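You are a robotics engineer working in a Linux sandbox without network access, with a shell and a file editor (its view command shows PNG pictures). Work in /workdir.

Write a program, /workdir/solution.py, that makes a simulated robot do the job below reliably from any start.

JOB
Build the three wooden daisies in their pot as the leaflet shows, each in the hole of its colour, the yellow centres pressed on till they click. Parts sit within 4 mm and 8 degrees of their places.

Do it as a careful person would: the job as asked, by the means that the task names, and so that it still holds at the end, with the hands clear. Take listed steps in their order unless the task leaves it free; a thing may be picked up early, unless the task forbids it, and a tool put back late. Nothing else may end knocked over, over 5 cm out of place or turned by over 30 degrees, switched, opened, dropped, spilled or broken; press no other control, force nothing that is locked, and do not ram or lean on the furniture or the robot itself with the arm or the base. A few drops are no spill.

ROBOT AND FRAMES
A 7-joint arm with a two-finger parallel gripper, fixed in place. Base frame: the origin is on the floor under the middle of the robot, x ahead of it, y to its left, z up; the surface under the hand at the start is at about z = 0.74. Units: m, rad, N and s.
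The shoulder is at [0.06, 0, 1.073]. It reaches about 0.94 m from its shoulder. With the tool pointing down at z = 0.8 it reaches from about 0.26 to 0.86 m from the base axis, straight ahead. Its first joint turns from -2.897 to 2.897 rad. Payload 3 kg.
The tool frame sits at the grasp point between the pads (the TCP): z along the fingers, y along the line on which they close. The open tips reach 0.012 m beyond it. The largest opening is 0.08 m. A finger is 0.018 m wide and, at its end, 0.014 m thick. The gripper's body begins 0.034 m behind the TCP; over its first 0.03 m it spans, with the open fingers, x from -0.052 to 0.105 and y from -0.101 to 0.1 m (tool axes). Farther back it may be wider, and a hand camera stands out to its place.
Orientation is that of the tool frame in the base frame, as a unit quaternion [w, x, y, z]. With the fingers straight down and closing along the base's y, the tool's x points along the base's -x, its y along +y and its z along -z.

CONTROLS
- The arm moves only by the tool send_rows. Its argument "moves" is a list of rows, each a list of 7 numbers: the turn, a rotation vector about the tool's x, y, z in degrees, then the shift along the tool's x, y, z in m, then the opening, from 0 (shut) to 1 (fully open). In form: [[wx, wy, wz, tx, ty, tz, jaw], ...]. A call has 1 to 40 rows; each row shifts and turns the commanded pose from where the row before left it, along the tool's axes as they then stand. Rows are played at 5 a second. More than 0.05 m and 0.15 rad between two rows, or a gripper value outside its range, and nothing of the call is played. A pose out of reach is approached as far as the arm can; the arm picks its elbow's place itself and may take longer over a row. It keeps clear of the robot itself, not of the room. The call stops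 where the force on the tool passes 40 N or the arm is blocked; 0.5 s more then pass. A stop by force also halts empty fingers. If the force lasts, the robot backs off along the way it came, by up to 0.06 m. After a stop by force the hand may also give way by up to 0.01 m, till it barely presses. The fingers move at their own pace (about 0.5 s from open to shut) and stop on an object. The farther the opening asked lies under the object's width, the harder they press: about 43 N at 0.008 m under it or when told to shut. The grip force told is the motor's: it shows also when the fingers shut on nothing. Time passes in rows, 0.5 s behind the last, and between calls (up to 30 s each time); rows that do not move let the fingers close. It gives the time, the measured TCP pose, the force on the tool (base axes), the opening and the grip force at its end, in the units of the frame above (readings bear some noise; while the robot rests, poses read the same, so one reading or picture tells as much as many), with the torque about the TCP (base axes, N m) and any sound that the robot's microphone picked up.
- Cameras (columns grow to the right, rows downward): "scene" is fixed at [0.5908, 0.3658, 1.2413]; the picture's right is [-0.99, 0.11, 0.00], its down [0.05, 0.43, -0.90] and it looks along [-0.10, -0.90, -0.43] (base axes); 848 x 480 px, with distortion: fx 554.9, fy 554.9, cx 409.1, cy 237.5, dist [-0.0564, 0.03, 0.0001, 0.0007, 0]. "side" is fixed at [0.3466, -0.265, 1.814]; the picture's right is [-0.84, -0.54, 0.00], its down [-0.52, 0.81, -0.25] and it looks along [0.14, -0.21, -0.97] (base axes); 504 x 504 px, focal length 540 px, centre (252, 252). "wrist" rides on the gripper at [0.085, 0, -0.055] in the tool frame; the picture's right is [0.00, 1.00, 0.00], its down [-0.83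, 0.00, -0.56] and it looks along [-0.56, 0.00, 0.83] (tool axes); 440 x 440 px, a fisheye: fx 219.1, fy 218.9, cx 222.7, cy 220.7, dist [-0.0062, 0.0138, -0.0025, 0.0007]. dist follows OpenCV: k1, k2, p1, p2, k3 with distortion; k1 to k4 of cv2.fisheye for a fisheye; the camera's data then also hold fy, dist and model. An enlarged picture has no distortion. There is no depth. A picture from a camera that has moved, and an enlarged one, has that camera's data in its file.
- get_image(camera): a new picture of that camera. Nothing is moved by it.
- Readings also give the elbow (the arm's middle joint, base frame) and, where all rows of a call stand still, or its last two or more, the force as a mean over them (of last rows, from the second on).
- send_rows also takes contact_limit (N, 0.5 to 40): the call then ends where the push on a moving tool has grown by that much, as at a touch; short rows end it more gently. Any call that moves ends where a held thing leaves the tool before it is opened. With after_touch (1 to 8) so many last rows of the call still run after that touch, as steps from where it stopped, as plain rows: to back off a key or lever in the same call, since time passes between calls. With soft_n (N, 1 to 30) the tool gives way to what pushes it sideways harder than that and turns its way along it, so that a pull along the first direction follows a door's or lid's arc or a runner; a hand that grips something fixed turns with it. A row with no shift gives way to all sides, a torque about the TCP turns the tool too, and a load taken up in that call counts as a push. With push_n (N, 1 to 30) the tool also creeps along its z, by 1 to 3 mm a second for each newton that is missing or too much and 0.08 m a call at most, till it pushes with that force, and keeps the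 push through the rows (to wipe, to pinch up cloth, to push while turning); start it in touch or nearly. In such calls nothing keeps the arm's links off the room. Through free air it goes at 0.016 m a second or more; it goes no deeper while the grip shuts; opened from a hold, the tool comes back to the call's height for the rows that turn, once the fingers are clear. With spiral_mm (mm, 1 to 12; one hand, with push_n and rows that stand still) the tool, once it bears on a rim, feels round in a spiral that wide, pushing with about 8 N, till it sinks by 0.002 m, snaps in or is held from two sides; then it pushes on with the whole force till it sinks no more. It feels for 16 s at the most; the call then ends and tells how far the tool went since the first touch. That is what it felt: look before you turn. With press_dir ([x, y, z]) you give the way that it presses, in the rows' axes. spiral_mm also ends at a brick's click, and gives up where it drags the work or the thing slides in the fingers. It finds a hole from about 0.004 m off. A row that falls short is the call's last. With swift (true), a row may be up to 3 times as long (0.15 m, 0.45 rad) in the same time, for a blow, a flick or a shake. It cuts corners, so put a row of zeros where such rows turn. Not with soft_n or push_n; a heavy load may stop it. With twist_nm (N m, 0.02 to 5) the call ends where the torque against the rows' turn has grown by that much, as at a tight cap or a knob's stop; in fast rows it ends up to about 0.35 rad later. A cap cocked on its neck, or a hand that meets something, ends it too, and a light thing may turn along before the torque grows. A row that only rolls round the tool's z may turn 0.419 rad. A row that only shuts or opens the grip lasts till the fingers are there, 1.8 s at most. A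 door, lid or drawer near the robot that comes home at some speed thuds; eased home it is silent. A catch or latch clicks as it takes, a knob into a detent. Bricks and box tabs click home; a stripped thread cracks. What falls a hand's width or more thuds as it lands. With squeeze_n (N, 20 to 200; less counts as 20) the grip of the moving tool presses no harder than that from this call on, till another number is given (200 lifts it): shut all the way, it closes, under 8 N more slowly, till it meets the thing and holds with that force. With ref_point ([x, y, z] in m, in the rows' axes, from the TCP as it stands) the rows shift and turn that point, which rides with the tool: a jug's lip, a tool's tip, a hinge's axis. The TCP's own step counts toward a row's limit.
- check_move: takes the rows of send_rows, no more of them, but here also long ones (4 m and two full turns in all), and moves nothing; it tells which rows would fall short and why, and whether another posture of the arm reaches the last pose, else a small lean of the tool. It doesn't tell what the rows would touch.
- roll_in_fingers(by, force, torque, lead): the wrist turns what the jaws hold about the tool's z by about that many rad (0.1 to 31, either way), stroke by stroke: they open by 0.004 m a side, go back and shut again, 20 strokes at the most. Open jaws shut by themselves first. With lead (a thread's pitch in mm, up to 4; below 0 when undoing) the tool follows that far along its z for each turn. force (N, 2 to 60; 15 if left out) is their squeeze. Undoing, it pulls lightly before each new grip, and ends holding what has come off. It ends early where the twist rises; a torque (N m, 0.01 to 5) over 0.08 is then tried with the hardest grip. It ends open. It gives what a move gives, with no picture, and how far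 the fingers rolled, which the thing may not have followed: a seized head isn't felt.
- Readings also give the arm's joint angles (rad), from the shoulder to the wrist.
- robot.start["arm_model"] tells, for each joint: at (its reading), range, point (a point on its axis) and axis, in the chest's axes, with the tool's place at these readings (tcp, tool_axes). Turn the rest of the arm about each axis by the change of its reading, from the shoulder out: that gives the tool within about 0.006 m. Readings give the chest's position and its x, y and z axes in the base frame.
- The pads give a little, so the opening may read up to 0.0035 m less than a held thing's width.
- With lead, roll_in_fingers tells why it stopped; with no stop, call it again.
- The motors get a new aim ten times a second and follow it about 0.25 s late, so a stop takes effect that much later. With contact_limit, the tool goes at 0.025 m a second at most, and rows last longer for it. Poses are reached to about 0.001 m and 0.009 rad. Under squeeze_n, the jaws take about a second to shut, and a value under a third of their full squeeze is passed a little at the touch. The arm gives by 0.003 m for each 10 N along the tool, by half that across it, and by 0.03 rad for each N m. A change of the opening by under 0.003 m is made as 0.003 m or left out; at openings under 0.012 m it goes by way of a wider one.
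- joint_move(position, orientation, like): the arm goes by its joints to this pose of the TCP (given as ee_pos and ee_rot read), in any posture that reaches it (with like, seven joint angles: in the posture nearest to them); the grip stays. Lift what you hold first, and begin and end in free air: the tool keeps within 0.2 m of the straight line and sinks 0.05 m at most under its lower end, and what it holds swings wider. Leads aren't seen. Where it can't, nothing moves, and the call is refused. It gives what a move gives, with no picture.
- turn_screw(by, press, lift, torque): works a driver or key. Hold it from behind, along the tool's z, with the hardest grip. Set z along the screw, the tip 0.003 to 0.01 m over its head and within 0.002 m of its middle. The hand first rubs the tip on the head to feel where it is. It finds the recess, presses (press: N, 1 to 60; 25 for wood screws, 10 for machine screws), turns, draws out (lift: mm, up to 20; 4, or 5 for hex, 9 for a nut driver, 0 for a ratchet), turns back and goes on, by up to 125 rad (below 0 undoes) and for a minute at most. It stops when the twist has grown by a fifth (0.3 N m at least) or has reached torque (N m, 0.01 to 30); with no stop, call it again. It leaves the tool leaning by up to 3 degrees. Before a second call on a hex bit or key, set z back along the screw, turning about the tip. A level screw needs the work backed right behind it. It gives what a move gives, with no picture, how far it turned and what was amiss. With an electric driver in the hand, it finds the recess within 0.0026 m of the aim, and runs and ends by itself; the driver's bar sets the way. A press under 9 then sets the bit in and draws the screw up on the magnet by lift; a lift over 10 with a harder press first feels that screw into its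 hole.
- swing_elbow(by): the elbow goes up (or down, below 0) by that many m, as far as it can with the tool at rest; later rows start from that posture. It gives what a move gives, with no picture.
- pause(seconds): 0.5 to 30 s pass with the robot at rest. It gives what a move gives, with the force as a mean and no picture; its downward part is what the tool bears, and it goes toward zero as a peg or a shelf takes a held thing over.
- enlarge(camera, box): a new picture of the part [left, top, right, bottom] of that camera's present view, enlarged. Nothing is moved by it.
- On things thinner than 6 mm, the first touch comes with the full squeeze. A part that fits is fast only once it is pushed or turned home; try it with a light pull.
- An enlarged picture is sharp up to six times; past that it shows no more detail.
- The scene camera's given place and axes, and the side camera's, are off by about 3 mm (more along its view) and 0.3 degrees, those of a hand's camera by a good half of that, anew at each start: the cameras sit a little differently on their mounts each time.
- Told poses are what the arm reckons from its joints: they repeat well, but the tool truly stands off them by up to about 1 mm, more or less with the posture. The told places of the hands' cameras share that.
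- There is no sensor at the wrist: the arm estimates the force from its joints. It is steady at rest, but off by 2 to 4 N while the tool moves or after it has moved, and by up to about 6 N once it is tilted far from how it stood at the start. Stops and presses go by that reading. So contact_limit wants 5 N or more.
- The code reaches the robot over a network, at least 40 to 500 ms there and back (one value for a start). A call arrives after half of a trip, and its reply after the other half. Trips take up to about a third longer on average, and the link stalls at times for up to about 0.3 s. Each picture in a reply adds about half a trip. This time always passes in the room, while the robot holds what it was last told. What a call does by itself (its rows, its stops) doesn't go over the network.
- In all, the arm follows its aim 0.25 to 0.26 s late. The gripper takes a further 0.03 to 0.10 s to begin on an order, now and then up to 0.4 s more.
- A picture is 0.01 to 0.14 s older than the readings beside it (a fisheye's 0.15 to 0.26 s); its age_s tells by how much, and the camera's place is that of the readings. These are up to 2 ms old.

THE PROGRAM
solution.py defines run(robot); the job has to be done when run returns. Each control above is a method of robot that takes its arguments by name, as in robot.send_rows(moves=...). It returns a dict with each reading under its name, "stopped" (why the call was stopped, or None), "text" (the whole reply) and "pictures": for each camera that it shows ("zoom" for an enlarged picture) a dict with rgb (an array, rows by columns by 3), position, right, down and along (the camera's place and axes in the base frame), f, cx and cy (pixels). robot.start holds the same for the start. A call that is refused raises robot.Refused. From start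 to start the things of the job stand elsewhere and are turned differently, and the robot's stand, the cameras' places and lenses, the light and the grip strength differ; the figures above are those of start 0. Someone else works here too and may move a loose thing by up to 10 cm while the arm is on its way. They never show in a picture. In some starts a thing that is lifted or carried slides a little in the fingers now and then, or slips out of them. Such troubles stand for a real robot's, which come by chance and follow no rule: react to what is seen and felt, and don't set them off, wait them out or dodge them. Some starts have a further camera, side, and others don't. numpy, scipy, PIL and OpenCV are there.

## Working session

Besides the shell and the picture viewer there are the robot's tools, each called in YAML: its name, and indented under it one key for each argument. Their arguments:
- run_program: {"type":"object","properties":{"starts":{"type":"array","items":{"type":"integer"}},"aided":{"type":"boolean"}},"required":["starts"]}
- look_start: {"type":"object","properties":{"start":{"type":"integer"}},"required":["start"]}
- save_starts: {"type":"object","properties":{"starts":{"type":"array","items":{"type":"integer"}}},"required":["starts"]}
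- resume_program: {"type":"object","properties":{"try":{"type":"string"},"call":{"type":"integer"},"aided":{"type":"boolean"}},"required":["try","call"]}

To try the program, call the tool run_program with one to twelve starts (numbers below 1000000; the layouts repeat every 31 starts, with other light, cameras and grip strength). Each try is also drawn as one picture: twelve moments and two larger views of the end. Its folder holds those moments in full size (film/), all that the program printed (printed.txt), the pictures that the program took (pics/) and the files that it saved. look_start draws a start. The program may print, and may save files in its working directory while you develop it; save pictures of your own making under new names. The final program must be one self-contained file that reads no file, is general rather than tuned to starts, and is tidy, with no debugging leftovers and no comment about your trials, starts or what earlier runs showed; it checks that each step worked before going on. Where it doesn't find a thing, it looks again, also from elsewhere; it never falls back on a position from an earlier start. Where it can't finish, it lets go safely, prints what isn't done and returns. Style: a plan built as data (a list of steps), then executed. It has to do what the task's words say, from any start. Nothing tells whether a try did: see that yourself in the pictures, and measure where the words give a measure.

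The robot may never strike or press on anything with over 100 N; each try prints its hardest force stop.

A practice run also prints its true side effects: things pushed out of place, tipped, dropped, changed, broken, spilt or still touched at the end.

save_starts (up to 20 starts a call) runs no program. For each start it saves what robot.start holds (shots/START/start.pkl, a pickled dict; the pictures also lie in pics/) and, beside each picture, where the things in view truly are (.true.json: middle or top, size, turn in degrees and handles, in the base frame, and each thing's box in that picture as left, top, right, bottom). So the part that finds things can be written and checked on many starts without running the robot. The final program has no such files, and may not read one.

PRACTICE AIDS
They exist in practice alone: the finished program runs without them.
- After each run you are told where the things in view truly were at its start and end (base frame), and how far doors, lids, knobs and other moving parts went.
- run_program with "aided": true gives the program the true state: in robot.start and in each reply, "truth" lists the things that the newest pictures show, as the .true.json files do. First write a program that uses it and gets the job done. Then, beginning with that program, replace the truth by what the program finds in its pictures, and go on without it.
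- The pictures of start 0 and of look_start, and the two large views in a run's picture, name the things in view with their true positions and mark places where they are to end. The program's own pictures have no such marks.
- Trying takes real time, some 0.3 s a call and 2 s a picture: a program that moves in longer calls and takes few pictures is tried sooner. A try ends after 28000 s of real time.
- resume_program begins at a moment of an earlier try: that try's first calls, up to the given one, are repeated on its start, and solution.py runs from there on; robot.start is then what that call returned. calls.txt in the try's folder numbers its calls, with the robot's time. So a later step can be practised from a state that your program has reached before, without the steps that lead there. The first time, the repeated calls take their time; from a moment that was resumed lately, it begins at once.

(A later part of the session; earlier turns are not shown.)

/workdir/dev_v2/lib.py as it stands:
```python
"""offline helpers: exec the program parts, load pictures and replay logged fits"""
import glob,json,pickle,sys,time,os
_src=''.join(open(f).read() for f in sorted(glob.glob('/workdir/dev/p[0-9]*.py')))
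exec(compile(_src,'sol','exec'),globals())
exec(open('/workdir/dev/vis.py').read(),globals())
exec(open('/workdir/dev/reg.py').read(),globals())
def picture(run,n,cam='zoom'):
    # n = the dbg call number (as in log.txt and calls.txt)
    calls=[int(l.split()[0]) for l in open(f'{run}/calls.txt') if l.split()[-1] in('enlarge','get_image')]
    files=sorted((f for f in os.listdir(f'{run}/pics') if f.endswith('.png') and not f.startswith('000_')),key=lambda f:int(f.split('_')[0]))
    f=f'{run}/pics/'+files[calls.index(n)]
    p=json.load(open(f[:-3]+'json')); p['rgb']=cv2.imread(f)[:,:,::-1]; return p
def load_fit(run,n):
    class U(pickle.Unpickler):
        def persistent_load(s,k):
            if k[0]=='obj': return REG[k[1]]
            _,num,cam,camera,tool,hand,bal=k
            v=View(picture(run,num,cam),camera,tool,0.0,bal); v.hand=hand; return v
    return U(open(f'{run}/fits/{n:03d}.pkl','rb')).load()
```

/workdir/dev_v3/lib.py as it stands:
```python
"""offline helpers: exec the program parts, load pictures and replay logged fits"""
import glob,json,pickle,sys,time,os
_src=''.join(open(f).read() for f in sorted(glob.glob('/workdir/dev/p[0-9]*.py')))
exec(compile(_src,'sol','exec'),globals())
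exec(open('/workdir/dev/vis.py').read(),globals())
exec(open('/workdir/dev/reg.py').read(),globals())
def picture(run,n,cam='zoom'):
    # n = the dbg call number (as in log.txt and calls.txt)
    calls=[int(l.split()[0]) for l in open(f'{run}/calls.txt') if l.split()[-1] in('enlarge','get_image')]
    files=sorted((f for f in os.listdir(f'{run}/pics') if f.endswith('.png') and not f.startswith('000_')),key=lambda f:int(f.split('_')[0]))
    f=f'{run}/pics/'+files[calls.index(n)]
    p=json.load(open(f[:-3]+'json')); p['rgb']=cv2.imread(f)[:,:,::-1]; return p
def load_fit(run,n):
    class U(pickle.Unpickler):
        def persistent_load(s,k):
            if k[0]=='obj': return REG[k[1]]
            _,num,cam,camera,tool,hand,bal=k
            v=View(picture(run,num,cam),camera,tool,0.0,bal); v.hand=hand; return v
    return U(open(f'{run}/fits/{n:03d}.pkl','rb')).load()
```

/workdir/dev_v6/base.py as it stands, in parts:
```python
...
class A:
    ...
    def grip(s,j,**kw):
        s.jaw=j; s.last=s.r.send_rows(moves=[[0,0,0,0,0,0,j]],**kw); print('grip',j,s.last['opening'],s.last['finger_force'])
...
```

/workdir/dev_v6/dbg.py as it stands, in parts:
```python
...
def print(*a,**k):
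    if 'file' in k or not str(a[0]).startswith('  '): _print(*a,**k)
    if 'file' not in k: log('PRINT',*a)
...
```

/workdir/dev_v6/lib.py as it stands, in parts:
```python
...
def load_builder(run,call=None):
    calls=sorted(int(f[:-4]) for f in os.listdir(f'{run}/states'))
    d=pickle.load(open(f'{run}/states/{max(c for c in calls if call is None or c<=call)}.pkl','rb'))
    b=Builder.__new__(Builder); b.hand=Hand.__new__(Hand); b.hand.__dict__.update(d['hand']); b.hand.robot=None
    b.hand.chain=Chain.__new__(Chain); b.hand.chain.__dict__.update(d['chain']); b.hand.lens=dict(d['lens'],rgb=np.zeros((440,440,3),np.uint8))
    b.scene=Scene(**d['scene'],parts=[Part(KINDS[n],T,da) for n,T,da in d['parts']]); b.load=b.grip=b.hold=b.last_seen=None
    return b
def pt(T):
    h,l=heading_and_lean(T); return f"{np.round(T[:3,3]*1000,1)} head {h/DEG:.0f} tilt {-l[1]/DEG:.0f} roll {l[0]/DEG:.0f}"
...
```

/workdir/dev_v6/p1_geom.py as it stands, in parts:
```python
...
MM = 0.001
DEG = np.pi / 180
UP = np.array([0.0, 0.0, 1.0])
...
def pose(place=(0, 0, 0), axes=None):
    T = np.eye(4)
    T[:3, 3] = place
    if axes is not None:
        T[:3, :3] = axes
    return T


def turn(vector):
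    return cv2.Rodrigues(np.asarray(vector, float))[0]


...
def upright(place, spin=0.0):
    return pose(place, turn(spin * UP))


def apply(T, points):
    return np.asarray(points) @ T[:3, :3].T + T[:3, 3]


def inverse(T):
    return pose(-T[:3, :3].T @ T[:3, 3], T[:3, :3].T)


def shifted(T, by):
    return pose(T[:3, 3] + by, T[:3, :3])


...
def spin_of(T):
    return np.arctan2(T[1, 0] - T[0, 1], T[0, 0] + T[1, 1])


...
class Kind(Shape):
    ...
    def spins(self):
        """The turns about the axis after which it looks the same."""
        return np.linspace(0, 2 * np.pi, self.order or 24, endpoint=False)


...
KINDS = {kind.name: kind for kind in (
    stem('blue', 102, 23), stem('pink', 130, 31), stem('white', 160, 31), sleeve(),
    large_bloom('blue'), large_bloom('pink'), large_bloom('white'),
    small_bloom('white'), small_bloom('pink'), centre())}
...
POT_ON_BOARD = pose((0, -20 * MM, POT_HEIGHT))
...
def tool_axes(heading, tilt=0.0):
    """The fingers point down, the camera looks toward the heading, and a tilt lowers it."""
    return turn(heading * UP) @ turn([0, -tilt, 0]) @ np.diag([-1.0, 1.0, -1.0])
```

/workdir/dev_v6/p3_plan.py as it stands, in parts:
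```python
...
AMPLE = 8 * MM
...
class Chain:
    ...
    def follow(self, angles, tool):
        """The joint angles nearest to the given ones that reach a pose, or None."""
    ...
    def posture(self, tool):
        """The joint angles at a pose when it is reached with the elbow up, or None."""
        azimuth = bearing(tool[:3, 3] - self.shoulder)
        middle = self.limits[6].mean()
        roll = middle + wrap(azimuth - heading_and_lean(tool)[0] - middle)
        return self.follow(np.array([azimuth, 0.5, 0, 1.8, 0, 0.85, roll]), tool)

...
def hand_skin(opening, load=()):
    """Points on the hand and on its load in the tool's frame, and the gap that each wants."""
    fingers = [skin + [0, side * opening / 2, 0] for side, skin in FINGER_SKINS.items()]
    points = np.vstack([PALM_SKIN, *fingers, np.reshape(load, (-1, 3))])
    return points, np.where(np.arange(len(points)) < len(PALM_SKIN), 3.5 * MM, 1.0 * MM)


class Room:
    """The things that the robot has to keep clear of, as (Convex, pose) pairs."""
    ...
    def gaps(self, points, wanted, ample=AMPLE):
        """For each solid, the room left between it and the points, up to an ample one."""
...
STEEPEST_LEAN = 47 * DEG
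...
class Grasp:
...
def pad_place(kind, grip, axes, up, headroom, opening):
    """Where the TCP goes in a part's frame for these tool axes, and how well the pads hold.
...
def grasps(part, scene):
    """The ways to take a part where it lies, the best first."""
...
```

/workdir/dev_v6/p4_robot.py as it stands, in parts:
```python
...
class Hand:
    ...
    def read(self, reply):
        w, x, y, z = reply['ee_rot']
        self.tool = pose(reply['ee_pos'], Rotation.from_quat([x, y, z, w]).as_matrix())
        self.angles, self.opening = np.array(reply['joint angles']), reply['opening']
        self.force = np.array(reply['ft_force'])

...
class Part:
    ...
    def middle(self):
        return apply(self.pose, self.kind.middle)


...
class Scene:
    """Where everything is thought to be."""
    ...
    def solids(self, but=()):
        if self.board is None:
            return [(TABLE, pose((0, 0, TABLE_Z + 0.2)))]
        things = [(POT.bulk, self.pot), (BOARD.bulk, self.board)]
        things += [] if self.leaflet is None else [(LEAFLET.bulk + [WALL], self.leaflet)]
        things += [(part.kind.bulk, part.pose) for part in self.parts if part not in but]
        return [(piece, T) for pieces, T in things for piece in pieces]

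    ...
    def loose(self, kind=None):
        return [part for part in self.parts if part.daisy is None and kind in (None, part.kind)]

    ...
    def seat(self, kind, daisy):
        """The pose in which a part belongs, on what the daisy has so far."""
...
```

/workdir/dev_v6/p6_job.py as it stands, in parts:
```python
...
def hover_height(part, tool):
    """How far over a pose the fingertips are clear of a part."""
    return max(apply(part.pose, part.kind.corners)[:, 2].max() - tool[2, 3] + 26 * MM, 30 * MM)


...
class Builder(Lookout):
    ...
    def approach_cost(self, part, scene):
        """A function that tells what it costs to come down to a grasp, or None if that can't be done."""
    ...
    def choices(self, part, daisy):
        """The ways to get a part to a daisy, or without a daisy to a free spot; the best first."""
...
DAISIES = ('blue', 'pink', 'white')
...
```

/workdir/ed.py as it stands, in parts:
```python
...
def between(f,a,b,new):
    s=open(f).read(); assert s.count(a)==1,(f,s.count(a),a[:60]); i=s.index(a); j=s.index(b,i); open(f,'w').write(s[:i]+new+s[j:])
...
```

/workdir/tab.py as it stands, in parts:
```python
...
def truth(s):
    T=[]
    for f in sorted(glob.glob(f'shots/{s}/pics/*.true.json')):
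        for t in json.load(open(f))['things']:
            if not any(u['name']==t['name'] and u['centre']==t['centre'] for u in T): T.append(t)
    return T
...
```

```bash
cd /workdir && grep -n "large white" runs/021_start18/log.txt | cut -c1-300 | head -8; cat > t_80.py <<'EOF'
exec(open('dev/lib.py').read())
for run,c in (('runs/021_start18',100),('runs/028_start80',420)):
    try: b=load_builder(run,c)
    except Exception as e: print(run,e); continue
    sc=b.scene; p=sc.loose(KINDS['large white bloom'])[0]
    print(run,'shoulder',b.hand.chain.shoulder,'leaflet',apply(inverse(sc.board),sc.leaflet[:3,3]),spin_of(sc.leaflet)-spin_of(sc.board),'part',p.middle(),apply(inverse(sc.board),p.middle()),'axis',inverse(sc.board)[:3,:3]@p.pose[:3,2])
    gs=grasps(p,sc); print(len(gs))
    others=Room(sc.solids([p])); sol=sc.solids([p])
    why={}
    for g in gs:
        tool=p.pose@inverse(g.hold); rise=hover_height(p,tool)
        points,wanted=hand_skin(g.opening); gaps=AMPLE
        for h in np.linspace(0,rise,int(rise/0.015)+2): gaps=np.minimum(gaps,others.gaps(apply(tool,points)+h*UP,wanted))
        low=b.hand.chain.posture(tool); high=None if low is None else b.hand.chain.follow(low,shifted(tool,rise*UP))
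        if high is None: continue
        spare=np.minimum(b.hand.chain.spare(low),b.hand.chain.spare(high))
        if spare.min()>-0.1:
            i=gaps.argmin(); nm=[k for k,v in globals().items() if v is sol[i][0]]
            print(pt(tool),round(g.grip.width*1000),round(g.opening*1000),'cost',round(g.cost,1),'gap',round(gaps.min()*1000,1),nm,'spare',spare.argmin(),round(spare.min(),2))
EOF
python3 t_80.py
```

```text
42:[   56 c57]   fit#18 refit large white bloom n=1 score 0.72 [ 337.4 -834.3  741.5] lean 11.0 spin 27.4 moved [-0.04  0.1   0.13] [ 0.09 -0.   -0.05] err [-0.6   0.76  0.42] (true yaw -152.0 tilt 11)
43:[   56 c57] identify white 1 at [270.24 178.09   8.  ] area 1951 len 53 -> large white bloom 0.3s
80:[   92 c67]  choices large white bloom [270.15 180.02  -0.51] 0 [] 2.6s
469:[  668 c419] PRINT Not done: mount the large blue bloom of the blue daisy; mount the large pink bloom of the pink daisy; mount the large white bloom of the white daisy; mount the small white bloom of the pink daisy; mount the small pink bloom of the white daisy; mount the yellow centre of the bl
runs/021_start18 shoulder [0.0601 0.     1.0729] leaflet [-0.0157  0.1916 -0.009 ] -0.01828387384805108 part [ 0.3384 -0.8352  0.7484] [ 0.2701  0.18   -0.0005] axis [-0.0015  0.191   0.9816]
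416
[ 337.6 -834.5  757.8] head -45 tilt 41 roll -0 51 61 cost 0.4 gap -12.3 ['TABLE'] spare 3 0.07
[ 337.6 -834.5  757.8] head -45 tilt 41 roll -0 51 57 cost 1.0 gap -12.3 ['TABLE'] spare 3 0.07
[ 339.7 -834.   761.5] head 102 tilt -43 roll 7 51 57 cost 3.5 gap -4.8 ['SHEET'] spare 3 0.23
[ 339.7 -834.   761.5] head -78 tilt 43 roll -7 51 57 cost 3.5 gap -13.5 ['TABLE'] spare 3 0.23
[ 337.8 -832.7  759.4] head 119 tilt -34 roll 4 54 64 cost 4.4 gap -3.5 ['PLATE'] spare 3 0.15
[ 337.8 -832.7  759.4] head -61 tilt 34 roll -4 54 64 cost 4.4 gap -7.7 ['PLATE'] spare 3 0.15
[ 337.2 -831.5  759.3] head 119 tilt -42 roll 4 54 64 cost 4.5 gap -2.9 ['PLATE'] spare 6 0.2
[ 337.2 -831.5  759.3] head -61 tilt 42 roll -4 54 64 cost 4.5 gap -12.4 ['TABLE'] spare 3 0.28
[ 337.8 -832.7  759.4] head 119 tilt -34 roll 4 54 60 cost 5.0 gap -2.9 ['PLATE'] spare 3 0.15
[ 337.8 -832.7  759.4] head -61 tilt 34 roll -4 54 60 cost 5.0 gap -7.7 ['PLATE'] spare 3 0.15
[ 337.3 -831.8  758.9] head 119 tilt -42 roll 4 54 60 cost 5.1 gap -3.3 ['PLATE'] spare 6 0.2
[ 337.3 -831.8  758.9] head -61 tilt 42 roll -4 54 60 cost 5.1 gap -12.8 ['TABLE'] spare 3 0.28
[ 341.1 -833.3  763.5] head 86 tilt -46 roll 10 54 64 cost 6.0 gap -4.7 ['SHEET'] spare 3 0.05
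[ 341.1 -833.3  763.5] head -94 tilt 46 roll -10 54 64 cost 6.0 gap -16.2 ['TABLE'] spare 3 0.05
[ 341.  -833.7  763.1] head 86 tilt -46 roll 10 54 60 cost 6.6 gap -4.6 ['SHEET'] spare 3 0.04
[ 341.  -833.7  763.1] head -94 tilt 46 roll -10 54 60 cost 6.6 gap -16.5 ['TABLE'] spare 3 0.04
runs/028_start80 shoulder [0.0602 0.0001 1.0731] leaflet [-0.0152  0.1905 -0.009 ] -0.019604770304108676 part [ 0.3397 -0.8341  0.7479] [ 0.2711  0.1814 -0.0005] axis [-0.0001  0.1958  0.9807]
400
[ 338.9 -833.4  757.3] head -45 tilt 41 roll 0 51 61 cost 0.4 gap -11.7 ['TABLE'] spare 3 0.08
[ 338.9 -833.4  757.3] head -45 tilt 41 roll 0 51 57 cost 1.0 gap -11.7 ['TABLE'] spare 3 0.08
[ 341.  -832.9  761. ] head 102 tilt -43 roll 7 51 57 cost 3.5 gap -4.8 ['SHEET'] spare 3 0.23
[ 341.  -832.9  761. ] head -78 tilt 43 roll -7 51 57 cost 3.5 gap -13.0 ['TABLE'] spare 3 0.23
[ 339.1 -831.6  758.9] head 119 tilt -34 roll 4 54 64 cost 4.4 gap -2.7 ['PLATE'] spare 3 0.15
[ 339.1 -831.6  758.9] head -61 tilt 34 roll -4 54 64 cost 4.4 gap -7.1 ['PLATE'] spare 3 0.15
[ 338.5 -830.4  758.8] head 119 tilt -42 roll 4 54 64 cost 4.5 gap -2.8 ['PLATE'] spare 6 0.22
[ 338.5 -830.4  758.8] head -61 tilt 42 roll -4 54 64 cost 4.5 gap -11.9 ['TABLE'] spare 3 0.28
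[ 339.2 -831.8  758.5] head 119 tilt -34 roll 4 54 60 cost 5.0 gap -3.3 ['PLATE'] spare 3 0.14
[ 339.2 -831.8  758.5] head -61 tilt 34 roll -4 54 60 cost 5.0 gap -7.5 ['PLATE'] spare 3 0.14
[ 338.6 -830.7  758.4] head 119 tilt -42 roll 4 54 60 cost 5.1 gap -3.3 ['PLATE'] spare 6 0.22
[ 338.6 -830.7  758.4] head -61 tilt 42 roll -4 54 60 cost 5.1 gap -12.2 ['TABLE'] spare 3 0.28
[ 342.4 -832.3  763. ] head 86 tilt -45 roll 10 54 64 cost 6.0 gap -4.8 ['SHEET'] spare 3 0.04
[ 342.4 -832.3  763. ] head -94 tilt 45 roll -10 54 64 cost 6.0 gap -15.8 ['TABLE'] spare 3 0.04
[ 342.3 -832.6  762.6] head 86 tilt -45 roll 10 54 60 cost 6.6 gap -4.8 ['SHEET'] spare 3 0.03
[ 342.3 -832.6  762.6] head -94 tilt 45 roll -10 54 60 cost 6.6 gap -16.2 ['TABLE'] spare 3 0.03
```

```bash
cd /workdir && cat tab.py | head -20; for r in runs/02[0-8]_start*; do s=${r##*start}; n=$(grep -c "choices.* 0 \[\]" $r/log.txt 2>/dev/null); e=$(tail -1 $r/printed.txt | cut -c1-50); echo "$((s%31)) ${r#runs/} nochoice=$n $e"; done | sort -n | awk '{printf "%s\n",$0}' | cut -c1-100
```

```text
import pickle, numpy as np, json, glob, sys
def truth(s):
    T=[]
    for f in sorted(glob.glob(f'shots/{s}/pics/*.true.json')):
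        for t in json.load(open(f))['things']:
            if not any(u['name']==t['name'] and u['centre']==t['centre'] for u in T): T.append(t)
    return T
if __name__=='__main__':
  for s in list(range(20))+[31,32,33]:
    T=truth(s)
    b=[t for t in T if t['name']=='medium stem'][0]
    a=np.radians(b['yaw']); R=np.array([[np.cos(a),np.sin(a)],[-np.sin(a),np.cos(a)]])
    o=np.array(b['centre'][:2])-R.T@np.array([-.22,.1])
    print('-',s,'board',o.round(3),b['yaw'],end=': ')
    out=[]
    for t in sorted(T,key=lambda t:t['name']):
        if 'board' in t['name']: continue
        p=R@(np.array(t['centre'][:2])-o)
        n=''.join(w[:2] for w in t['name'].split())
        if ('stem' in t['name'] or 'small' in t['name'] or 'pot' in t['name']) and t['tilt']==0 and t['yaw']==b['yaw'] and s not in (5,18): continue
0 021_start31 nochoice=1 The three daisies are built.
0 024_start62 nochoice=0 The three daisies are built.
1 024_start63 nochoice=0 The three daisies are built.
2 024_start64 nochoice=0 The three daisies are built.
3 020_start3 nochoice=0 The three daisies are built.
3 024_start65 nochoice=0 The three daisies are built.
4 024_start66 nochoice=0 The three daisies are built.
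5 024_start67 nochoice=0 The three daisies are built.
6 024_start68 nochoice=0 The three daisies are built.
7 024_start69 nochoice=0 The three daisies are built.
8 020_start8 nochoice=3 Not done: mount the white stem of the white daisy;
8 025_start70 nochoice=12 Not done: mount the leaf sleeve of the white daisy
8 027_start70 nochoice=5 RECOVERED
9 020_start9 nochoice=10 Not done: mount the leaf sleeve of the white daisy
9 025_start71 nochoice=1 The three daisies are built.
10 025_start72 nochoice=6 The three daisies are built.
11 025_start73 nochoice=7 The three daisies are built.
12 025_start74 nochoice=7 Not done: mount the leaf sleeve of the white daisy
13 020_start13 nochoice=0 The three daisies are built.
13 021_start13 nochoice=0 Not done: mount the large white bloom of the white
13 022_start13 nochoice=0 mount the large blue bloom of the blue daisy: the 
13 023_start13 nochoice=0 mount the large blue bloom of the blue daisy: the 
13 025_start75 nochoice=7 Not done: mount the leaf sleeve of the white daisy
13 026_start75 nochoice=6 RECOVERED
14 020_start14 nochoice=0 The three daisies are built.
14 021_start14 nochoice=0 The three daisies are built.
14 028_start76 nochoice=12 Not done: mount the yellow centre of the white dai
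15 020_start15 nochoice=0 The three daisies are built.
15 021_start15 nochoice=7 Not done: mount the large white bloom of the white
15 028_start77 nochoice=0 Not done: mount the blue stem of the blue daisy; m
16 028_start78 nochoice=0 Not done: mount the leaf sleeve of the white daisy
17 021_start17 nochoice=0 Not done: mount the small white bloom of the pink 
17 028_start79 nochoice=5 Not done: mount the small white bloom of the pink 
18 021_start18 nochoice=1 Not done: mount the large blue bloom of the blue d
18 028_start80 nochoice=9 Not done: mount the large white bloom of the white
19 028_start81 nochoice=0 Not done: mount the large blue bloom of the blue d
```

```bash
cd /workdir && cat > t_dist.py <<'EOF'
from tab import *
import matplotlib
EOF
python3 t_dist.py 2>&1 | tail -1; cat > t_dist.py <<'EOF'
from tab import *
rows={}
for s in range(20):
    T=truth(s)
    have=lambda t,T:any(u['name']==t['name'] and np.hypot(*(np.array(u['centre'][:2])-t['centre'][:2]))<.004 for u in T)
    for t in truth(s+31):
        if not have(t,T): T.append(t)
    b=[t for t in T if t['name']=='medium stem'][0]
    a=np.radians(b['yaw']); R=np.array([[np.cos(a),np.sin(a)],[-np.sin(a),np.cos(a)]])
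    o=np.array(b['centre'][:2])-R.T@np.array([-.22,.1])
    print(s,'board',o.round(2),b['yaw'],end=': ')
    for t in sorted(T,key=lambda t:t['name']):
        if any(k in t['name'] for k in('large','sleeve','centre')):
            p=R@(np.array(t['centre'][:2])-o); r=np.hypot(t['centre'][0]-.06,t['centre'][1])
            n=''.join(w[0] for w in t['name'].split())
            rows.setdefault(n,[]).append([*p,r,t['tilt']])
            if r>.82 or t['tilt']>3: print(n,(p*1000).round().astype(int),'r%.2f'%r,'t%d'%t['tilt'],end='; ')
    print()
for n,v in rows.items():
    v=np.array(v); print(n,len(v),v.min(0).round(3),v.max(0).round(3))
pickle.dump(rows,open('/tmp/rows.pkl','wb'))
EOF
python3 t_dist.py
```

```text
ModuleNotFoundError: No module named 'matplotlib'
0 board [ 0.47 -0.52] -135.0: lwb [326 116] r0.87 t0; ls [-355  116] r0.82 t0; 
1 board [0.7  0.07] -90.0: dc [-281 -212] r0.55 t90; 
2 board [ 0.65 -0.08] -90.0: dc [-286 -209] r0.43 t112; 
3 board [0.65 0.12] -90.0: lwb [419  32] r0.69 t27; 
4 board [0.65 0.07] -90.0: 
5 board [0.7  0.12] -90.0: 
6 board [ 0.65 -0.03] -90.0: lwb [279 177] r0.83 t28; 
7 board [ 0.7  -0.08] -90.0: lpb [406  52] r0.85 t0; lwb [273 161] r0.88 t0; ls [-339  157] r0.84 t0; 
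8 board [ 0.65 -0.08] -90.0: lwb [282 176] r0.85 t29; 
9 board [ 0.65 -0.08] -90.0: lpb [401  92] r0.83 t0; 
10 board [ 0.7  -0.03] -90.0: lpb [268 132] r0.83 t0; 
11 board [ 0.65 -0.03] -90.0: 
12 board [0.7  0.02] -90.0: lpb [399  94] r0.83 t0; 
13 board [0.65 0.07] -90.0: 
14 board [0.65 0.07] -90.0: ls [-338  162] r0.86 t0; 
15 board [ 0.7  -0.08] -90.0: lwb [334 142] r0.88 t0; 
16 board [0.7  0.02] -90.0: lpb [272 169] r0.85 t0; ls [-335  157] r0.87 t0; 
17 board [0.65 0.07] -90.0: 
18 board [ 0.4  -0.52] -135.0: dc [-244 -213] r0.41 t90; lwb [271 181] r0.88 t11; 
19 board [0.7  0.07] -90.0: lpb [295 154] r0.83 t0; ls [-355  139] r0.89 t0; 
dc 60 [-0.387 -0.312  0.297  0.   ] [ 1.58e-01 -5.20e-02  6.77e-01  1.12e+02]
lbb 20 [-0.113  0.05   0.653  0.   ] [0.214 0.139 0.786 0.   ]
lpb 20 [ 0.254 -0.038  0.607  0.   ] [0.406 0.169 0.847 0.   ]
lwb 20 [ 0.247 -0.037  0.64   0.   ] [ 0.419  0.181  0.885 29.   ]
ls 60 [-0.384 -0.026  0.59   0.   ] [0.126 0.162 0.887 0.   ]
```

```bash
cd /workdir && cat > t_mc.py <<'EOF'
exec(open('dev/lib.py').read())
import sys
b=load_builder('runs/028_start80',420); sc0=b.scene
rel=inverse(sc0.board)
BOARDS=[(.47,-.52,-135),(.4,-.52,-135),(.7,.07,-90),(.7,-.08,-90),(.7,.12,-90),(.7,-.03,-90),(.65,-.08,-90),(.7,.02,-90)]
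def scene(bx,by,yaw,lx,parts):
    B=upright((bx,by,.749),yaw*DEG); s=Scene(B@POT_ON_BOARD,B,B@pose((lx,.187,-.009)),[])
    for d in DAISIES:
        k=KINDS[d+' stem']; s.parts.append(Part(k,s.seat(k,d),d))
    return s
def case(seed):
    rng=np.random.default_rng(seed)
    while True:
        bx,by,yaw=BOARDS[rng.integers(len(BOARDS))]; lx=rng.uniform(-.1,.1); s=scene(bx,by,yaw,lx,[]); fam=rng.choice(list('AABCCS'))
        spin=rng.uniform(0,6.3); x=rng.uniform(.245,.41)
        if fam=='S':
            k=KINDS['leaf sleeve']; T=upright((rng.uniform(-.385,-.325),rng.uniform(.09,.163),0),spin)
        else:
            k=KINDS['large white bloom']
            for d in DAISIES: s.parts.append(Part(KINDS['leaf sleeve'],s.seat(KINDS['leaf sleeve'],d),d))
            if fam=='A': T=upright((x,rng.uniform(.1,.169),0),spin)
            else:
                lean,y,z={'B':(28,.177,.0025),'C':(11,rng.uniform(.179,.186),-.0007)}[fam]
                A=turn([-lean*DEG,0,0])@turn(spin*UP); T=pose(np.array([x,y,z])-A@k.middle,A)
            if x-.03<lx+.21: continue
        p=Part(k,s.board@T); r=np.hypot(*(p.middle()[:2]-[.06,0]))
        if .835<r<.893: break
    s.parts.append(p); return s,p,f'{seed} {fam} board {bx} {by} lx {lx:.2f} at {(apply(inverse(s.board),p.middle())*1000).round()} spin {spin/DEG:.0f} r {r:.3f}'
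if __name__=='__main__':
  seeds=eval(sys.argv[1]); bad=[]
  for seed in seeds:
    s,p,txt=case(seed); b.scene=s; t=time.time(); c=b.choices(p,'white')
    if not c: bad.append(seed)
    if not c or len(sys.argv)>2: print(txt,len(c),[(round(x.cost,1),x.detour) for x in c[:1]],pt(p.pose@inverse(c[0].grasp.hold)) if c else '','%.1fs'%(time.time()-t),flush=True)
  print('bad',len(bad),'of',len(seeds),bad)
EOF
export OMP_NUM_THREADS=1 OPENBLAS_NUM_THREADS=1; (python3 t_mc.py "range(0,50)" > /tmp/a.txt &  python3 t_mc.py "range(50,100)" > /tmp/b.txt; wait); cat /tmp/a.txt /tmp/b.txt
```

```text
1 B board 0.65 -0.08 lx 0.07 at [336. 177.   3.] spin 148 r 0.872 0 []  0.6s
12 B board 0.7 0.07 lx -0.01 at [288. 177.   3.] spin 335 r 0.846 0 []  0.6s
14 C board 0.65 -0.08 lx -0.09 at [366. 182.  -1.] spin 233 r 0.892 0 []  2.6s
18 C board 0.7 -0.03 lx 0.03 at [323. 180.  -1.] spin 208 r 0.893 0 []  1.5s
20 B board 0.4 -0.52 lx 0.02 at [267. 177.   3.] spin 199 r 0.879 0 []  0.8s
25 C board 0.7 -0.03 lx 0.02 at [291. 182.  -1.] spin 285 r 0.882 0 []  1.4s
26 B board 0.65 -0.08 lx -0.05 at [363. 177.   3.] spin 24 r 0.886 0 []  1.0s
28 C board 0.7 -0.03 lx -0.09 at [302. 180.  -1.] spin 347 r 0.885 0 []  2.1s
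30 C board 0.7 0.07 lx 0.08 at [324. 184.  -1.] spin 141 r 0.863 0 []  1.1s
34 C board 0.7 0.07 lx 0.08 at [331. 186.  -1.] spin 325 r 0.866 0 []  1.2s
37 C board 0.7 -0.03 lx -0.02 at [288. 181.  -1.] spin 10 r 0.881 0 []  1.9s
41 C board 0.7 0.02 lx 0.02 at [348. 184.  -1.] spin 122 r 0.887 0 []  2.3s
bad 12 of 50 [1, 12, 14, 18, 20, 25, 26, 28, 30, 34, 37, 41]
51 C board 0.7 -0.08 lx -0.05 at [261. 182.  -1.] spin 20 r 0.889 0 []  2.3s
52 B board 0.7 -0.08 lx -0.02 at [257. 177.   3.] spin 276 r 0.884 0 []  0.8s
59 C board 0.65 -0.08 lx 0.07 at [307. 180.  -1.] spin 42 r 0.862 0 []  1.2s
62 C board 0.7 0.07 lx -0.01 at [350. 185.  -1.] spin 300 r 0.871 0 []  2.4s
69 C board 0.7 0.12 lx 0.04 at [364. 179.  -1.] spin 347 r 0.855 0 []  1.8s
76 C board 0.7 0.12 lx 0.10 at [364. 180.  -1.] spin 246 r 0.855 0 []  1.3s
77 B board 0.7 0.07 lx 0.06 at [307. 177.   3.] spin 33 r 0.851 0 []  0.5s
78 C board 0.65 -0.08 lx -0.00 at [324. 185.  -1.] spin 227 r 0.874 0 []  2.5s
80 C board 0.7 0.02 lx -0.10 at [343. 183.  -1.] spin 13 r 0.884 0 []  2.3s
83 C board 0.7 -0.08 lx -0.07 at [250. 181.  -1.] spin 155 r 0.885 0 []  1.9s
86 C board 0.7 0.02 lx -0.06 at [306. 182.  -1.] spin 222 r 0.870 0 []  2.4s
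88 B board 0.7 -0.03 lx 0.04 at [280. 177.   3.] spin 221 r 0.874 0 []  0.5s
90 B board 0.7 -0.03 lx 0.04 at [314. 177.   3.] spin 187 r 0.886 0 []  0.8s
95 B board 0.7 0.07 lx -0.07 at [376. 177.   3.] spin 281 r 0.872 0 []  1.1s
96 C board 0.65 -0.08 lx 0.05 at [326. 183.  -1.] spin 198 r 0.873 0 []  1.9s
bad 15 of 50 [51, 52, 59, 62, 69, 76, 77, 78, 80, 83, 86, 88, 90, 95, 96]
```

```bash
cd /workdir && cat > t_mc2.py <<'EOF'
exec(open('t_mc.py').read().split("if __name__")[0])
for seed in eval(sys.argv[1]):
    s,p,txt=case(seed); print(txt); b.scene=s
    sol=s.solids([p]); others=Room(sol); ch=b.hand.chain; rows=[]
    for g in grasps(p,s):
        tool=p.pose@inverse(g.hold); rise=hover_height(p,tool)
        low=ch.posture(tool); high=None if low is None else ch.follow(low,shifted(tool,rise*UP))
        if high is None: continue
        spare=np.minimum(ch.spare(low),ch.spare(high))
        if spare.min()<-0.15: continue
        points,wanted=hand_skin(g.opening); gaps=AMPLE
        for h in np.linspace(0,rise,int(rise/0.015)+2): gaps=np.minimum(gaps,others.gaps(apply(tool,points)+h*UP,wanted))
        i=gaps.argmin(); nm=[k for k,v in globals().items() if v is sol[i][0]]
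        bad=max(0,-gaps.min()*1000)+max(0,.04-spare.min())*60+max(0,.15-spare[6])*60
        rows.append((bad,f"  {pt(tool)} rel {g.tilt/DEG:.0f} w{g.grip.width*1000:.0f}/{g.opening*1000:.0f} gap {gaps.min()*1000:.1f} {nm} spare q{spare.argmin()+1} {spare.min():.2f} q7 {spare[6]:.2f} approach {b.approach_cost(p,s)(g)}"))
    for _,r in sorted(rows)[:4]: print(r)
EOF
python3 t_mc2.py "[1,12,20,26,52,77,88,90,95,14,30,59,69]"
```

```text
1 B board 0.65 -0.08 lx 0.07 at [336. 177.   3.] spin 148 r 0.872
  [ 828.3 -414.7  762.1] head 169 tilt -33 roll 7 rel -60 w51/57 gap 0.4 ['PLATE'] spare q7 0.13 q7 0.13 approach None
  [ 828.3 -414.7  762.1] head 169 tilt -33 roll 7 rel -60 w51/61 gap 0.6 ['PLATE'] spare q7 0.13 q7 0.13 approach None
  [ 828.3 -414.7  762.1] head -11 tilt 33 roll -7 rel 60 w51/57 gap -2.5 ['PLATE'] spare q4 0.22 q7 2.45 approach None
  [ 828.3 -414.7  762.1] head -11 tilt 33 roll -7 rel 60 w51/61 gap -2.5 ['PLATE'] spare q4 0.22 q7 2.45 approach None
12 B board 0.7 0.07 lx -0.01 at [288. 177.   3.] spin 335 r 0.846
  [ 878.4 -217.4  759.9] head 175 tilt -32 roll 4 rel -60 w51/61 gap -0.1 ['PLATE'] spare q7 0.30 q7 0.30 approach None
  [ 878.4 -217.4  759.9] head 175 tilt -32 roll 4 rel -60 w51/57 gap -0.1 ['PLATE'] spare q7 0.30 q7 0.30 approach None
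  [ 878.7 -217.3  760.8] head -6 tilt 25 roll -3 rel 52 w51/57 gap -0.2 ['PLATE'] spare q4 0.39 q7 2.25 approach None
  [ 878.7 -217.3  760.8] head 174 tilt -25 roll 3 rel -52 w51/57 gap -0.2 ['PLATE'] spare q7 0.33 q7 0.33 approach None
20 B board 0.4 -0.52 lx 0.02 at [267. 177.   3.] spin 199 r 0.879
  [ 336.6 -831.4  762.8] head 123 tilt -40 roll 9 rel -68 w54/64 gap -2.1 [] spare q7 0.21 q7 0.21 approach None
  [ 337.2 -832.4  763.2] head -58 tilt 33 roll -8 rel 60 w54/64 gap -2.2 ['PLATE'] spare q4 0.16 q7 2.31 approach None
  [ 336.  -830.5  762.5] head 123 tilt -40 roll 9 rel -68 w54/60 gap -2.2 ['SHEET'] spare q7 0.21 q7 0.21 approach None
  [ 337.2 -832.4  763.2] head 122 tilt -33 roll 8 rel -60 w54/64 gap -2.3 ['SHEET'] spare q4 0.16 q7 0.27 approach None
26 B board 0.65 -0.08 lx -0.05 at [363. 177.   3.] spin 24 r 0.886
  [ 824.3 -441.2  760.8] head -8 tilt 40 roll -6 rel 68 w54/60 gap -7.9 ['PLATE'] spare q4 0.14 q7 2.68 approach None
  [ 824.3 -441.2  760.8] head -8 tilt 40 roll -6 rel 68 w54/64 gap -7.9 ['PLATE'] spare q4 0.14 q7 2.68 approach None
  [ 824.3 -441.2  760.8] head 172 tilt -40 roll 6 rel -68 w54/64 gap -1.2 ['PLATE'] spare q7 -0.11 q7 -0.11 approach None
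  [ 824.3 -441.2  760.8] head 172 tilt -40 roll 6 rel -68 w54/60 gap -1.3 ['PLATE'] spare q7 -0.11 q7 -0.11 approach None
52 B board 0.7 -0.08 lx -0.02 at [257. 177.   3.] spin 276 r 0.884
  [ 874.  -335.5  761.2] head 172 tilt -40 roll 6 rel -68 w54/64 gap -0.7 ['PLATE'] spare q7 0.16 q7 0.16 approach None
  [ 874.3 -335.5  760.8] head 172 tilt -40 roll 6 rel -68 w54/60 gap -1.3 ['PLATE'] spare q7 0.16 q7 0.16 approach None
  [ 875.2 -335.7  761.3] head 171 tilt -32 roll 6 rel -60 w54/64 gap -0.6 ['PLATE'] spare q4 -0.05 q7 0.23 approach None
  [ 875.2 -335.7  761.3] head 171 tilt -32 roll 6 rel -60 w54/60 gap -0.8 ['PLATE'] spare q4 -0.05 q7 0.23 approach None
77 B board 0.7 0.07 lx 0.06 at [307. 177.   3.] spin 33 r 0.851
  [ 876.1 -236.3  761.7] head -3 tilt 25 roll -2 rel 52 w54/60 gap -0.2 ['PLATE'] spare q4 0.34 q7 2.39 approach None
  [ 876.1 -236.3  761.7] head -3 tilt 25 roll -2 rel 52 w54/64 gap -0.3 ['PLATE'] spare q4 0.34 q7 2.39 approach None
  [ 876.1 -236.3  761.7] head 177 tilt -25 roll 2 rel -52 w54/64 gap -0.6 ['PLATE'] spare q7 0.19 q7 0.19 approach None
  [ 876.1 -236.3  761.7] head 177 tilt -25 roll 2 rel -52 w54/60 gap -0.6 ['PLATE'] spare q7 0.19 q7 0.19 approach None
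88 B board 0.7 -0.03 lx 0.04 at [280. 177.   3.] spin 221 r 0.874
  [ 878.6 -308.9  761.8] head 170 tilt -40 roll 7 rel -68 w51/61 gap -2.1 [] spare q7 0.28 q7 0.28 approach None
  [ 878.2 -308.8  762.1] head 170 tilt -33 roll 7 rel -60 w51/61 gap -2.1 ['SHEET'] spare q4 0.19 q7 0.33 approach None
  [ 877.5 -308.7  761.6] head 170 tilt -40 roll 7 rel -68 w51/57 gap -2.2 ['SHEET'] spare q7 0.28 q7 0.28 approach None
  [ 878.2 -308.8  762.1] head -10 tilt 33 roll -7 rel 60 w51/61 gap -2.2 ['PLATE'] spare q4 0.20 q7 2.25 approach None
90 B board 0.7 -0.03 lx 0.04 at [314. 177.   3.] spin 187 r 0.886
  [ 876.7 -343.1  761. ] head 172 tilt -40 roll 5 rel -68 w51/61 gap -0.0 ['PLATE'] spare q4 0.08 q7 0.12 approach None
  [ 876.7 -343.1  761. ] head 172 tilt -40 roll 5 rel -68 w51/57 gap -0.2 ['PLATE'] spare q4 0.08 q7 0.12 approach None
  [ 877.4 -340.2  766.9] head 159 tilt -42 roll 14 rel -68 w54/64 gap -4.5 ['SHEET'] spare q4 0.15 q7 0.81 approach None
  [ 878.  -340.7  766.2] head 159 tilt -42 roll 14 rel -68 w54/60 gap -4.7 ['SHEET'] spare q4 0.13 q7 0.81 approach None
95 B board 0.7 0.07 lx -0.07 at [376. 177.   3.] spin 281 r 0.872
  [ 875.1 -305.1  761.4] head -5 tilt 32 roll -3 rel 60 w54/60 gap -1.4 ['PLATE'] spare q4 0.23 q7 2.45 approach None
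  [ 875.1 -305.1  761.4] head -5 tilt 32 roll -3 rel 60 w54/64 gap -1.4 ['PLATE'] spare q4 0.23 q7 2.45 approach None
  [ 875.1 -305.1  761.4] head 175 tilt -32 roll 3 rel -60 w54/60 gap -0.4 ['PLATE'] spare q7 0.13 q7 0.13 approach None
  [ 875.1 -305.1  761.4] head 175 tilt -32 roll 3 rel -60 w54/64 gap -0.5 ['PLATE'] spare q7 0.13 q7 0.13 approach None
14 C board 0.65 -0.08 lx -0.09 at [366. 182.  -1.] spin 233 r 0.892
  [ 828.3 -444.6  759.2] head 163 tilt -42 roll 4 rel -52 w54/64 gap -2.5 ['PLATE'] spare q4 0.04 q7 0.12 approach None
  [ 828.3 -444.6  759.2] head 163 tilt -42 roll 4 rel -52 w54/60 gap -2.6 ['PLATE'] spare q4 0.04 q7 0.12 approach None
  [ 828.3 -444.6  759.2] head -17 tilt 42 roll -4 rel 52 w54/60 gap -12.7 ['TABLE'] spare q4 0.05 q7 2.46 approach None
  [ 828.3 -444.6  759.2] head -17 tilt 42 roll -4 rel 52 w54/64 gap -12.7 ['TABLE'] spare q4 0.05 q7 2.46 approach None
30 C board 0.7 0.07 lx 0.08 at [324. 184.  -1.] spin 141 r 0.863
  [ 882.8 -253.9  757.9] head -3 tilt 27 roll -1 rel 38 w54/64 gap -1.5 ['SHEET'] spare q4 0.20 q7 2.44 approach None
  [ 882.8 -253.9  757.9] head -3 tilt 27 roll -1 rel 38 w54/60 gap -1.6 ['SHEET'] spare q4 0.20 q7 2.44 approach None
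  [ 884.  -253.   760.1] head 161 tilt -42 roll 4 rel -52 w51/61 gap -2.2 ['SHEET'] spare q2 0.38 q7 0.70 approach None
  [ 884.3 -253.2  759.7] head 161 tilt -42 roll 4 rel -52 w51/57 gap -2.3 ['SHEET'] spare q2 0.38 q7 0.70 approach None
59 C board 0.65 -0.08 lx 0.07 at [307. 180.  -1.] spin 42 r 0.862
  [ 830.5 -386.9  758.8] head -11 tilt 27 roll -2 rel 38 w51/57 gap -2.2 ['SHEET'] spare q4 0.20 q7 2.44 approach None
  [ 830.5 -386.9  758.8] head -11 tilt 27 roll -2 rel 38 w51/61 gap -2.3 ['SHEET'] spare q4 0.20 q7 2.44 approach None
  [ 830.5 -386.9  758.8] head 169 tilt -27 roll 2 rel -38 w51/57 gap -2.2 ['SHEET'] spare q7 0.14 q7 0.14 approach None
  [ 830.5 -386.9  758.8] head 169 tilt -27 roll 2 rel -38 w51/61 gap -2.6 ['PLATE'] spare q7 0.14 q7 0.14 approach None
69 C board 0.7 0.12 lx 0.04 at [364. 179.  -1.] spin 347 r 0.855
  [ 878.4 -244.3  758.3] head 5 tilt 27 roll 1 rel 38 w51/57 gap -0.4 ['PLATE'] spare q4 0.26 q7 2.64 approach None
  [ 878.4 -244.3  758.3] head 5 tilt 27 roll 1 rel 38 w51/61 gap -0.6 ['PLATE'] spare q4 0.26 q7 2.64 approach None
  [ 879.4 -242.8  761.4] head -29 tilt 28 roll -6 rel 38 w51/61 gap -0.7 ['SHEET'] spare q4 0.31 q7 1.64 approach None
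  [ 879.4 -242.8  761.4] head 151 tilt -28 roll 6 rel -38 w51/61 gap -0.7 ['SHEET'] spare q4 0.30 q7 0.93 approach None
```

```bash
cd /workdir && cat ed.py && python3 - <<'EOF'
from ed import *
between(P,"def grasps(part, scene):","    return sorted(found, key=lambda grasp: grasp.cost)",'''def grasps(part, scene, fine=False):
    """The ways to take a part where it lies, the best first; if fine, those that lie between these."""
    kind, T, found = part.kind, part.pose, []
    tilts = (np.arange(-180, 180, 7.5) + 3.75 * fine) * DEG
    floors = {scene.floor(part.middle(), border) for border in (0.0, -kind.radius)}
    for grip in kind.grips:
        for spin, extra, tilt in itertools.product(kind.spins(), grip.spins, tilts):
            axes = tool_axes(spin + extra, tilt)
            world = T[:3, :3] @ axes
            if world[2, 2] > -np.cos(STEEPEST_LEAN) or abs(world[2, 1]) > np.sin(14 * DEG):
                continue
            for floor, (play, pinch) in itertools.product(floors, ((5 * MM, 0), (2.8 * MM, 0.6))):
                opening = grip.width + 2 * play
                place, length = pad_place(kind, grip, axes, T[2, :3], T[2, 3] - floor, opening)
                if length > 2.5 * MM:
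                    cost = (grip.cost + pinch + 4 * max(1 - length / (7 * MM), 0)
                            + 1.5 * (1 + world[2, 2]) + (world[2, 1] / 0.2) ** 2
                            + (len(grip.spins) > 1) * extra ** 2)
                    found.append(Grasp(grip, inverse(pose(place, axes)), tilt, opening, cost))
''')
EOF
tail -25 dev/p3_plan.py; sed -n 1,140p dev/dbg.py
```

```text
def sub(f,a,b):
    s=open(f).read(); assert s.count(a)==1,(f,s.count(a),a[:60]); open(f,'w').write(s.replace(a,b))
def between(f,a,b,new):
    s=open(f).read(); assert s.count(a)==1,(f,s.count(a),a[:60]); i=s.index(a); j=s.index(b,i); open(f,'w').write(s[:i]+new+s[j:])
G,V,P,R,L,J,D=('/workdir/dev/'+n+'.py' for n in 'p1_geom p2_vision p3_plan p4_robot p5_look p6_job dbg'.split())
    length = np.min(lengths, 0)
    best = (length - np.linalg.norm(offsets * [0.35, 0.15], axis=1) / MM).argmax()
    return pads[best] - PAD_Z * axes[:, 2], length[best] * MM


def grasps(part, scene, fine=False):
    """The ways to take a part where it lies, the best first; if fine, those that lie between these."""
    kind, T, found = part.kind, part.pose, []
    tilts = (np.arange(-180, 180, 7.5) + 3.75 * fine) * DEG
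    floors = {scene.floor(part.middle(), border) for border in (0.0, -kind.radius)}
    for grip in kind.grips:
        for spin, extra, tilt in itertools.product(kind.spins(), grip.spins, tilts):
            axes = tool_axes(spin + extra, tilt)
            world = T[:3, :3] @ axes
            if world[2, 2] > -np.cos(STEEPEST_LEAN) or abs(world[2, 1]) > np.sin(14 * DEG):
                continue
            for floor, (play, pinch) in itertools.product(floors, ((5 * MM, 0), (2.8 * MM, 0.6))):
                opening = grip.width + 2 * play
                place, length = pad_place(kind, grip, axes, T[2, :3], T[2, 3] - floor, opening)
                if length > 2.5 * MM:
                    cost = (grip.cost + pinch + 4 * max(1 - length / (7 * MM), 0)
                            + 1.5 * (1 + world[2, 2]) + (world[2, 1] / 0.2) ** 2
                            + (len(grip.spins) > 1) * extra ** 2)
                    found.append(Grasp(grip, inverse(pose(place, axes)), tilt, opening, cost))
    return sorted(found, key=lambda grasp: grasp.cost)


# ======== practice logging (not part of the final program)
import os, sys, time, pickle
np.set_printoptions(precision=2,suppress=True,linewidth=190)
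_LOG=open('log.txt','w'); _T0=time.time(); _N=[0]; _TRUTH={}; _CALLS=[0]
def log(*a): print(f'[{time.time()-_T0:5.0f} c{_CALLS[0]}]',*a,file=_LOG,flush=True)
_print=print
def print(*a,**k):
    if 'file' in k or not str(a[0]).startswith('  '): _print(*a,**k)
    if 'file' not in k: log('PRINT',*a)
def ps(T): return f"{np.round(T[:3,3]*1000,1)} lean {lean_of(T)/DEG:.1f} spin {spin_of(T)/DEG:.1f}"
def pt(T):
    h,l=heading_and_lean(T); return f"{np.round(T[:3,3]*1000,1)} head {h/DEG:.0f} tilt {-l[1]/DEG:.0f} roll {l[0]/DEG:.0f}"
def overlay(shape,T,view,screens=(),held=False):
    im=np.ascontiguousarray(np.clip(view.rgb,0,255).astype(np.uint8)[:,:,::-1])
    W=view.tool@T if held else T
    ch,outer=outline(shape,W,view,screens,200)
    for (u,v),o in zip(view.project(apply(W,shape.edges[ch,0])),outer):
        cv2.circle(im,(int(u*16),int(v*16)),11,(0,0,255) if o else (0,255,255),-1,cv2.LINE_AA,4)
    return im
def _name(shape): return getattr(shape,'name',None) or [k for k,v in globals().items() if v is shape][0]
def _near(name,p):
    n={'yellow centre':'daisy centre','blue stem':'short stem','pink stem':'medium stem','white stem':'long stem'}.get(name,name)
    c=[t for t in _TRUTH.get('all',[]) if t['name']==n]
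    if not c: return ''
    t=min(c,key=lambda t:np.linalg.norm(t['centre']-p)); return f"err {(p-t['centre'])*1000} (true yaw {t['yaw']} tilt {t['tilt']})"
_PICS={}
class _P(pickle.Pickler):
    def persistent_id(s,o):
        if isinstance(o,View): return ('view',*o.lens['_id'],o.camera,o.tool,o.hand,o._bal)
        if isinstance(o,(Convex,Shape)): return ('obj',GER[id(o)])
_vinit=View.__init__
def _vi(self,picture,camera=None,tool=None,opening=0.0,balance=(1,1,1)):
    _vinit(self,picture,camera,tool,opening,balance); self._bal=balance
View.__init__=_vi
_fit=fit
def fit(shape,guess,views,leeway,reach=4*MM,screens=(),held=False,pivot=None,most=260):
    T,s=_fit(shape,guess,views,leeway,reach,screens,held,pivot,most)
    who=sys._getframe(1).f_code.co_name
    if most>=200 and who not in ('find_leaflet','find_stems','<listcomp>','<dictcomp>','best_fit'): _report(who,shape,guess,views,leeway,reach,screens,held,pivot,T,s)
    return T,s
_best=best_fit
def best_fit(shape,guesses,views,leeway,reach=4*MM,screens=(),held=False,pivot=None):
    T,s=_best(shape,guesses,views,leeway,reach,screens,held,pivot)
    _report(sys._getframe(1).f_code.co_name.replace('search','measure_hold'),shape,guesses[0],views,leeway,reach,screens,held,pivot,T,s); return T,s
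def _report(who,shape,guess,views,leeway,reach,screens,held,pivot,T,s):
    if 1:
        _N[0]+=1; name=_name(shape); W=views[-1].tool@T if held and views else T
        log(f'  fit#{_N[0]} {who} {name}{" held" if held else ""} n={len(views)} score {s:.2f} {ps(T) if not held else T[:3,3]*1000} moved {(T[:3,3]-guess[:3,3])*1000} {turn_between(guess,T)/DEG}',_near(name,apply(W,shape.middle)))
        os.makedirs('fits',exist_ok=True)
        _P(open(f'fits/{_N[0]:03d}.pkl','wb')).dump(dict(shape=shape,guess=guess,views=views,leeway=leeway,reach=reach,screens=list(screens),held=held,pivot=pivot,result=T,score=s,who=who,truth=_TRUTH.get('all')))
        if views: cv2.imwrite(f'fits/{_N[0]:03d}.jpg',np.hstack([overlay(shape,T,v,screens,held) for v in views]))
class _Robot:
    def __init__(s,r): s._r=r; s.start=r.start; s.Refused=r.Refused
    def __getattr__(s,n):
        f=getattr(s._r,n)
        def g(**k):
            _CALLS[0]+=1
            try: r=f(**k)
            except Exception as e: log('REFUSED',n,e); raise
            for c,p in (r.get('pictures') or {}).items(): p['_id']=(_CALLS[0],c)
            if r.get('truth') is not None:
                seen=r['truth']; _TRUTH['all']=seen+[t for t in _TRUTH.get('all',[]) if not any(u['name']==t['name'] and (np.linalg.norm(np.subtract(u['centre'],t['centre']))<.02 or t['name'] not in('daisy centre','leaf sleeve')) for u in seen)]
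            if n=='swing_elbow': log('    swing',np.array(r['ee_pos'])*1000,'q',np.array(r['joint angles']),r['stopped'])
            if n=='send_rows':
                o={a:b for a,b in k.items() if a!='moves'}
                if o or r['stopped'] or r.get('heard') or len(k['moves'])>3: log(f'    rows {len(k["moves"])} {o} ->',np.array(r['ee_pos'])*1000,'F',r['ft_force'],'open',r['opening'],r['finger_force'],'q',np.array(r['joint angles']),(r['stopped'] or '')[:150],r.get('heard') or '')
            return r
        return g
_identify=identify
def identify(sightings,scene,screens):
    t=time.time(); p=_identify(sightings,scene,screens); f=sightings[0]
    log('identify',f.colour,len(sightings),'at',apply(inverse(scene.board),f.middle)*1000,f'area {f.area*1e6:.0f} len {f.length*1000:.0f} ->',p and p.kind.name,f'{time.time()-t:.1f}s')
    if 1:
        _N[0]+=1; os.makedirs('fits',exist_ok=True); log(f'  ident#{_N[0]}')
        _P(open(f'fits/{_N[0]:03d}.pkl','wb')).dump(dict(sightings=[s.__dict__ for s in sightings],scene=dict(pot=scene.pot,board=scene.board,leaflet=scene.leaflet),parts=[(q.kind.name,q.pose,q.daisy) for q in scene.parts],truth=_TRUTH.get('all')))
    if p is None: _N[0]+=1; log(f'  pic#{_N[0]}'); cv2.imwrite(f'fits/{_N[0]:03d}.jpg',np.hstack([np.clip(s.view.rgb,0,255).astype(np.uint8)[:,:,::-1] for s in sightings]))
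    return p
_route=route
def route(chain,room,angles,start,goal,skin,low):
    t=time.time(); legs=_route(chain,room,angles,start,goal,skin,low)
    log('  route to',pt(goal),legs and [len(l) for l in legs],legs and [int(T[2,3]*1000) for T in legs[1][::6]],f'{time.time()-t:.1f}s'); return legs
_choices=Builder.choices
def _ch(self,part,daisy):
    t=time.time(); c=_choices(self,part,daisy)
    log(' choices',part.kind.name,apply(inverse(self.scene.board),part.middle())*1000,len(c),[(float(round(x.cost,1)),round(x.grasp.tilt/DEG),int(x.detour)) for x in c[:4]],f'{time.time()-t:.1f}s'); return c
Builder.choices=_ch
_shoves=Builder.shoves
def _sh(self,part):
    t=time.time(); c=_shoves(self,part); log(' shoves',part.kind.name,ps(part.pose),len(c),c and (pt(c[0][0]),(c[0][-1]-c[0][0])[:3,3]*1000),f'{time.time()-t:.1f}s'); _print('shove',part.kind.name,len(c)); return c
Builder.shoves=_sh
def save_state(b,step):
    os.makedirs('states',exist_ok=True)
    h={k:v for k,v in b.hand.__dict__.items() if k not in('robot','chain','lens')}
    d=dict(hand=h,chain=b.hand.chain.__dict__,lens={k:v for k,v in b.hand.lens.items() if k!='rgb'},scene=dict(pot=b.scene.pot,board=b.scene.board,leaflet=b.scene.leaflet),
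           parts=[(p.kind.name,p.pose,p.daisy) for p in b.scene.parts],step=PLAN.index(step) if step in PLAN else -1)
    pickle.dump(d,open(f'states/{_CALLS[0]}.pkl','wb'))
def load_state(robot,d):
    b=Builder.__new__(Builder); b.hand=Hand.__new__(Hand); b.hand.__dict__.update(d['hand']); b.hand.robot=robot
    b.hand.chain=Chain.__new__(Chain); b.hand.chain.__dict__.update(d['chain']); b.hand.lens=dict(d['lens'],rgb=np.zeros((440,440,3),np.uint8))
    b.scene=Scene(**d['scene'],parts=[Part(KINDS[n],T,da) for n,T,da in d['parts']]); b.load=b.grip=b.hold=b.last_seen=None
    return b
_carry=carry_out
def carry_out(builder,step):
    log('=== STEP',step); save_state(builder,step); r=_carry(builder,step); sc=builder.scene
    if step.action=='survey' and r: pickle.dump(dict(pot=sc.pot,board=sc.board,leaflet=sc.leaflet,parts=[(p.kind.name,p.pose) for p in sc.parts]),open('scene.pkl','wb'))
    return r
_run=run
def run(robot):
    try: (globals().get('experiment') or _run)(_Robot(robot))
    except Exception:
        import traceback; log(traceback.format_exc()); raise
```

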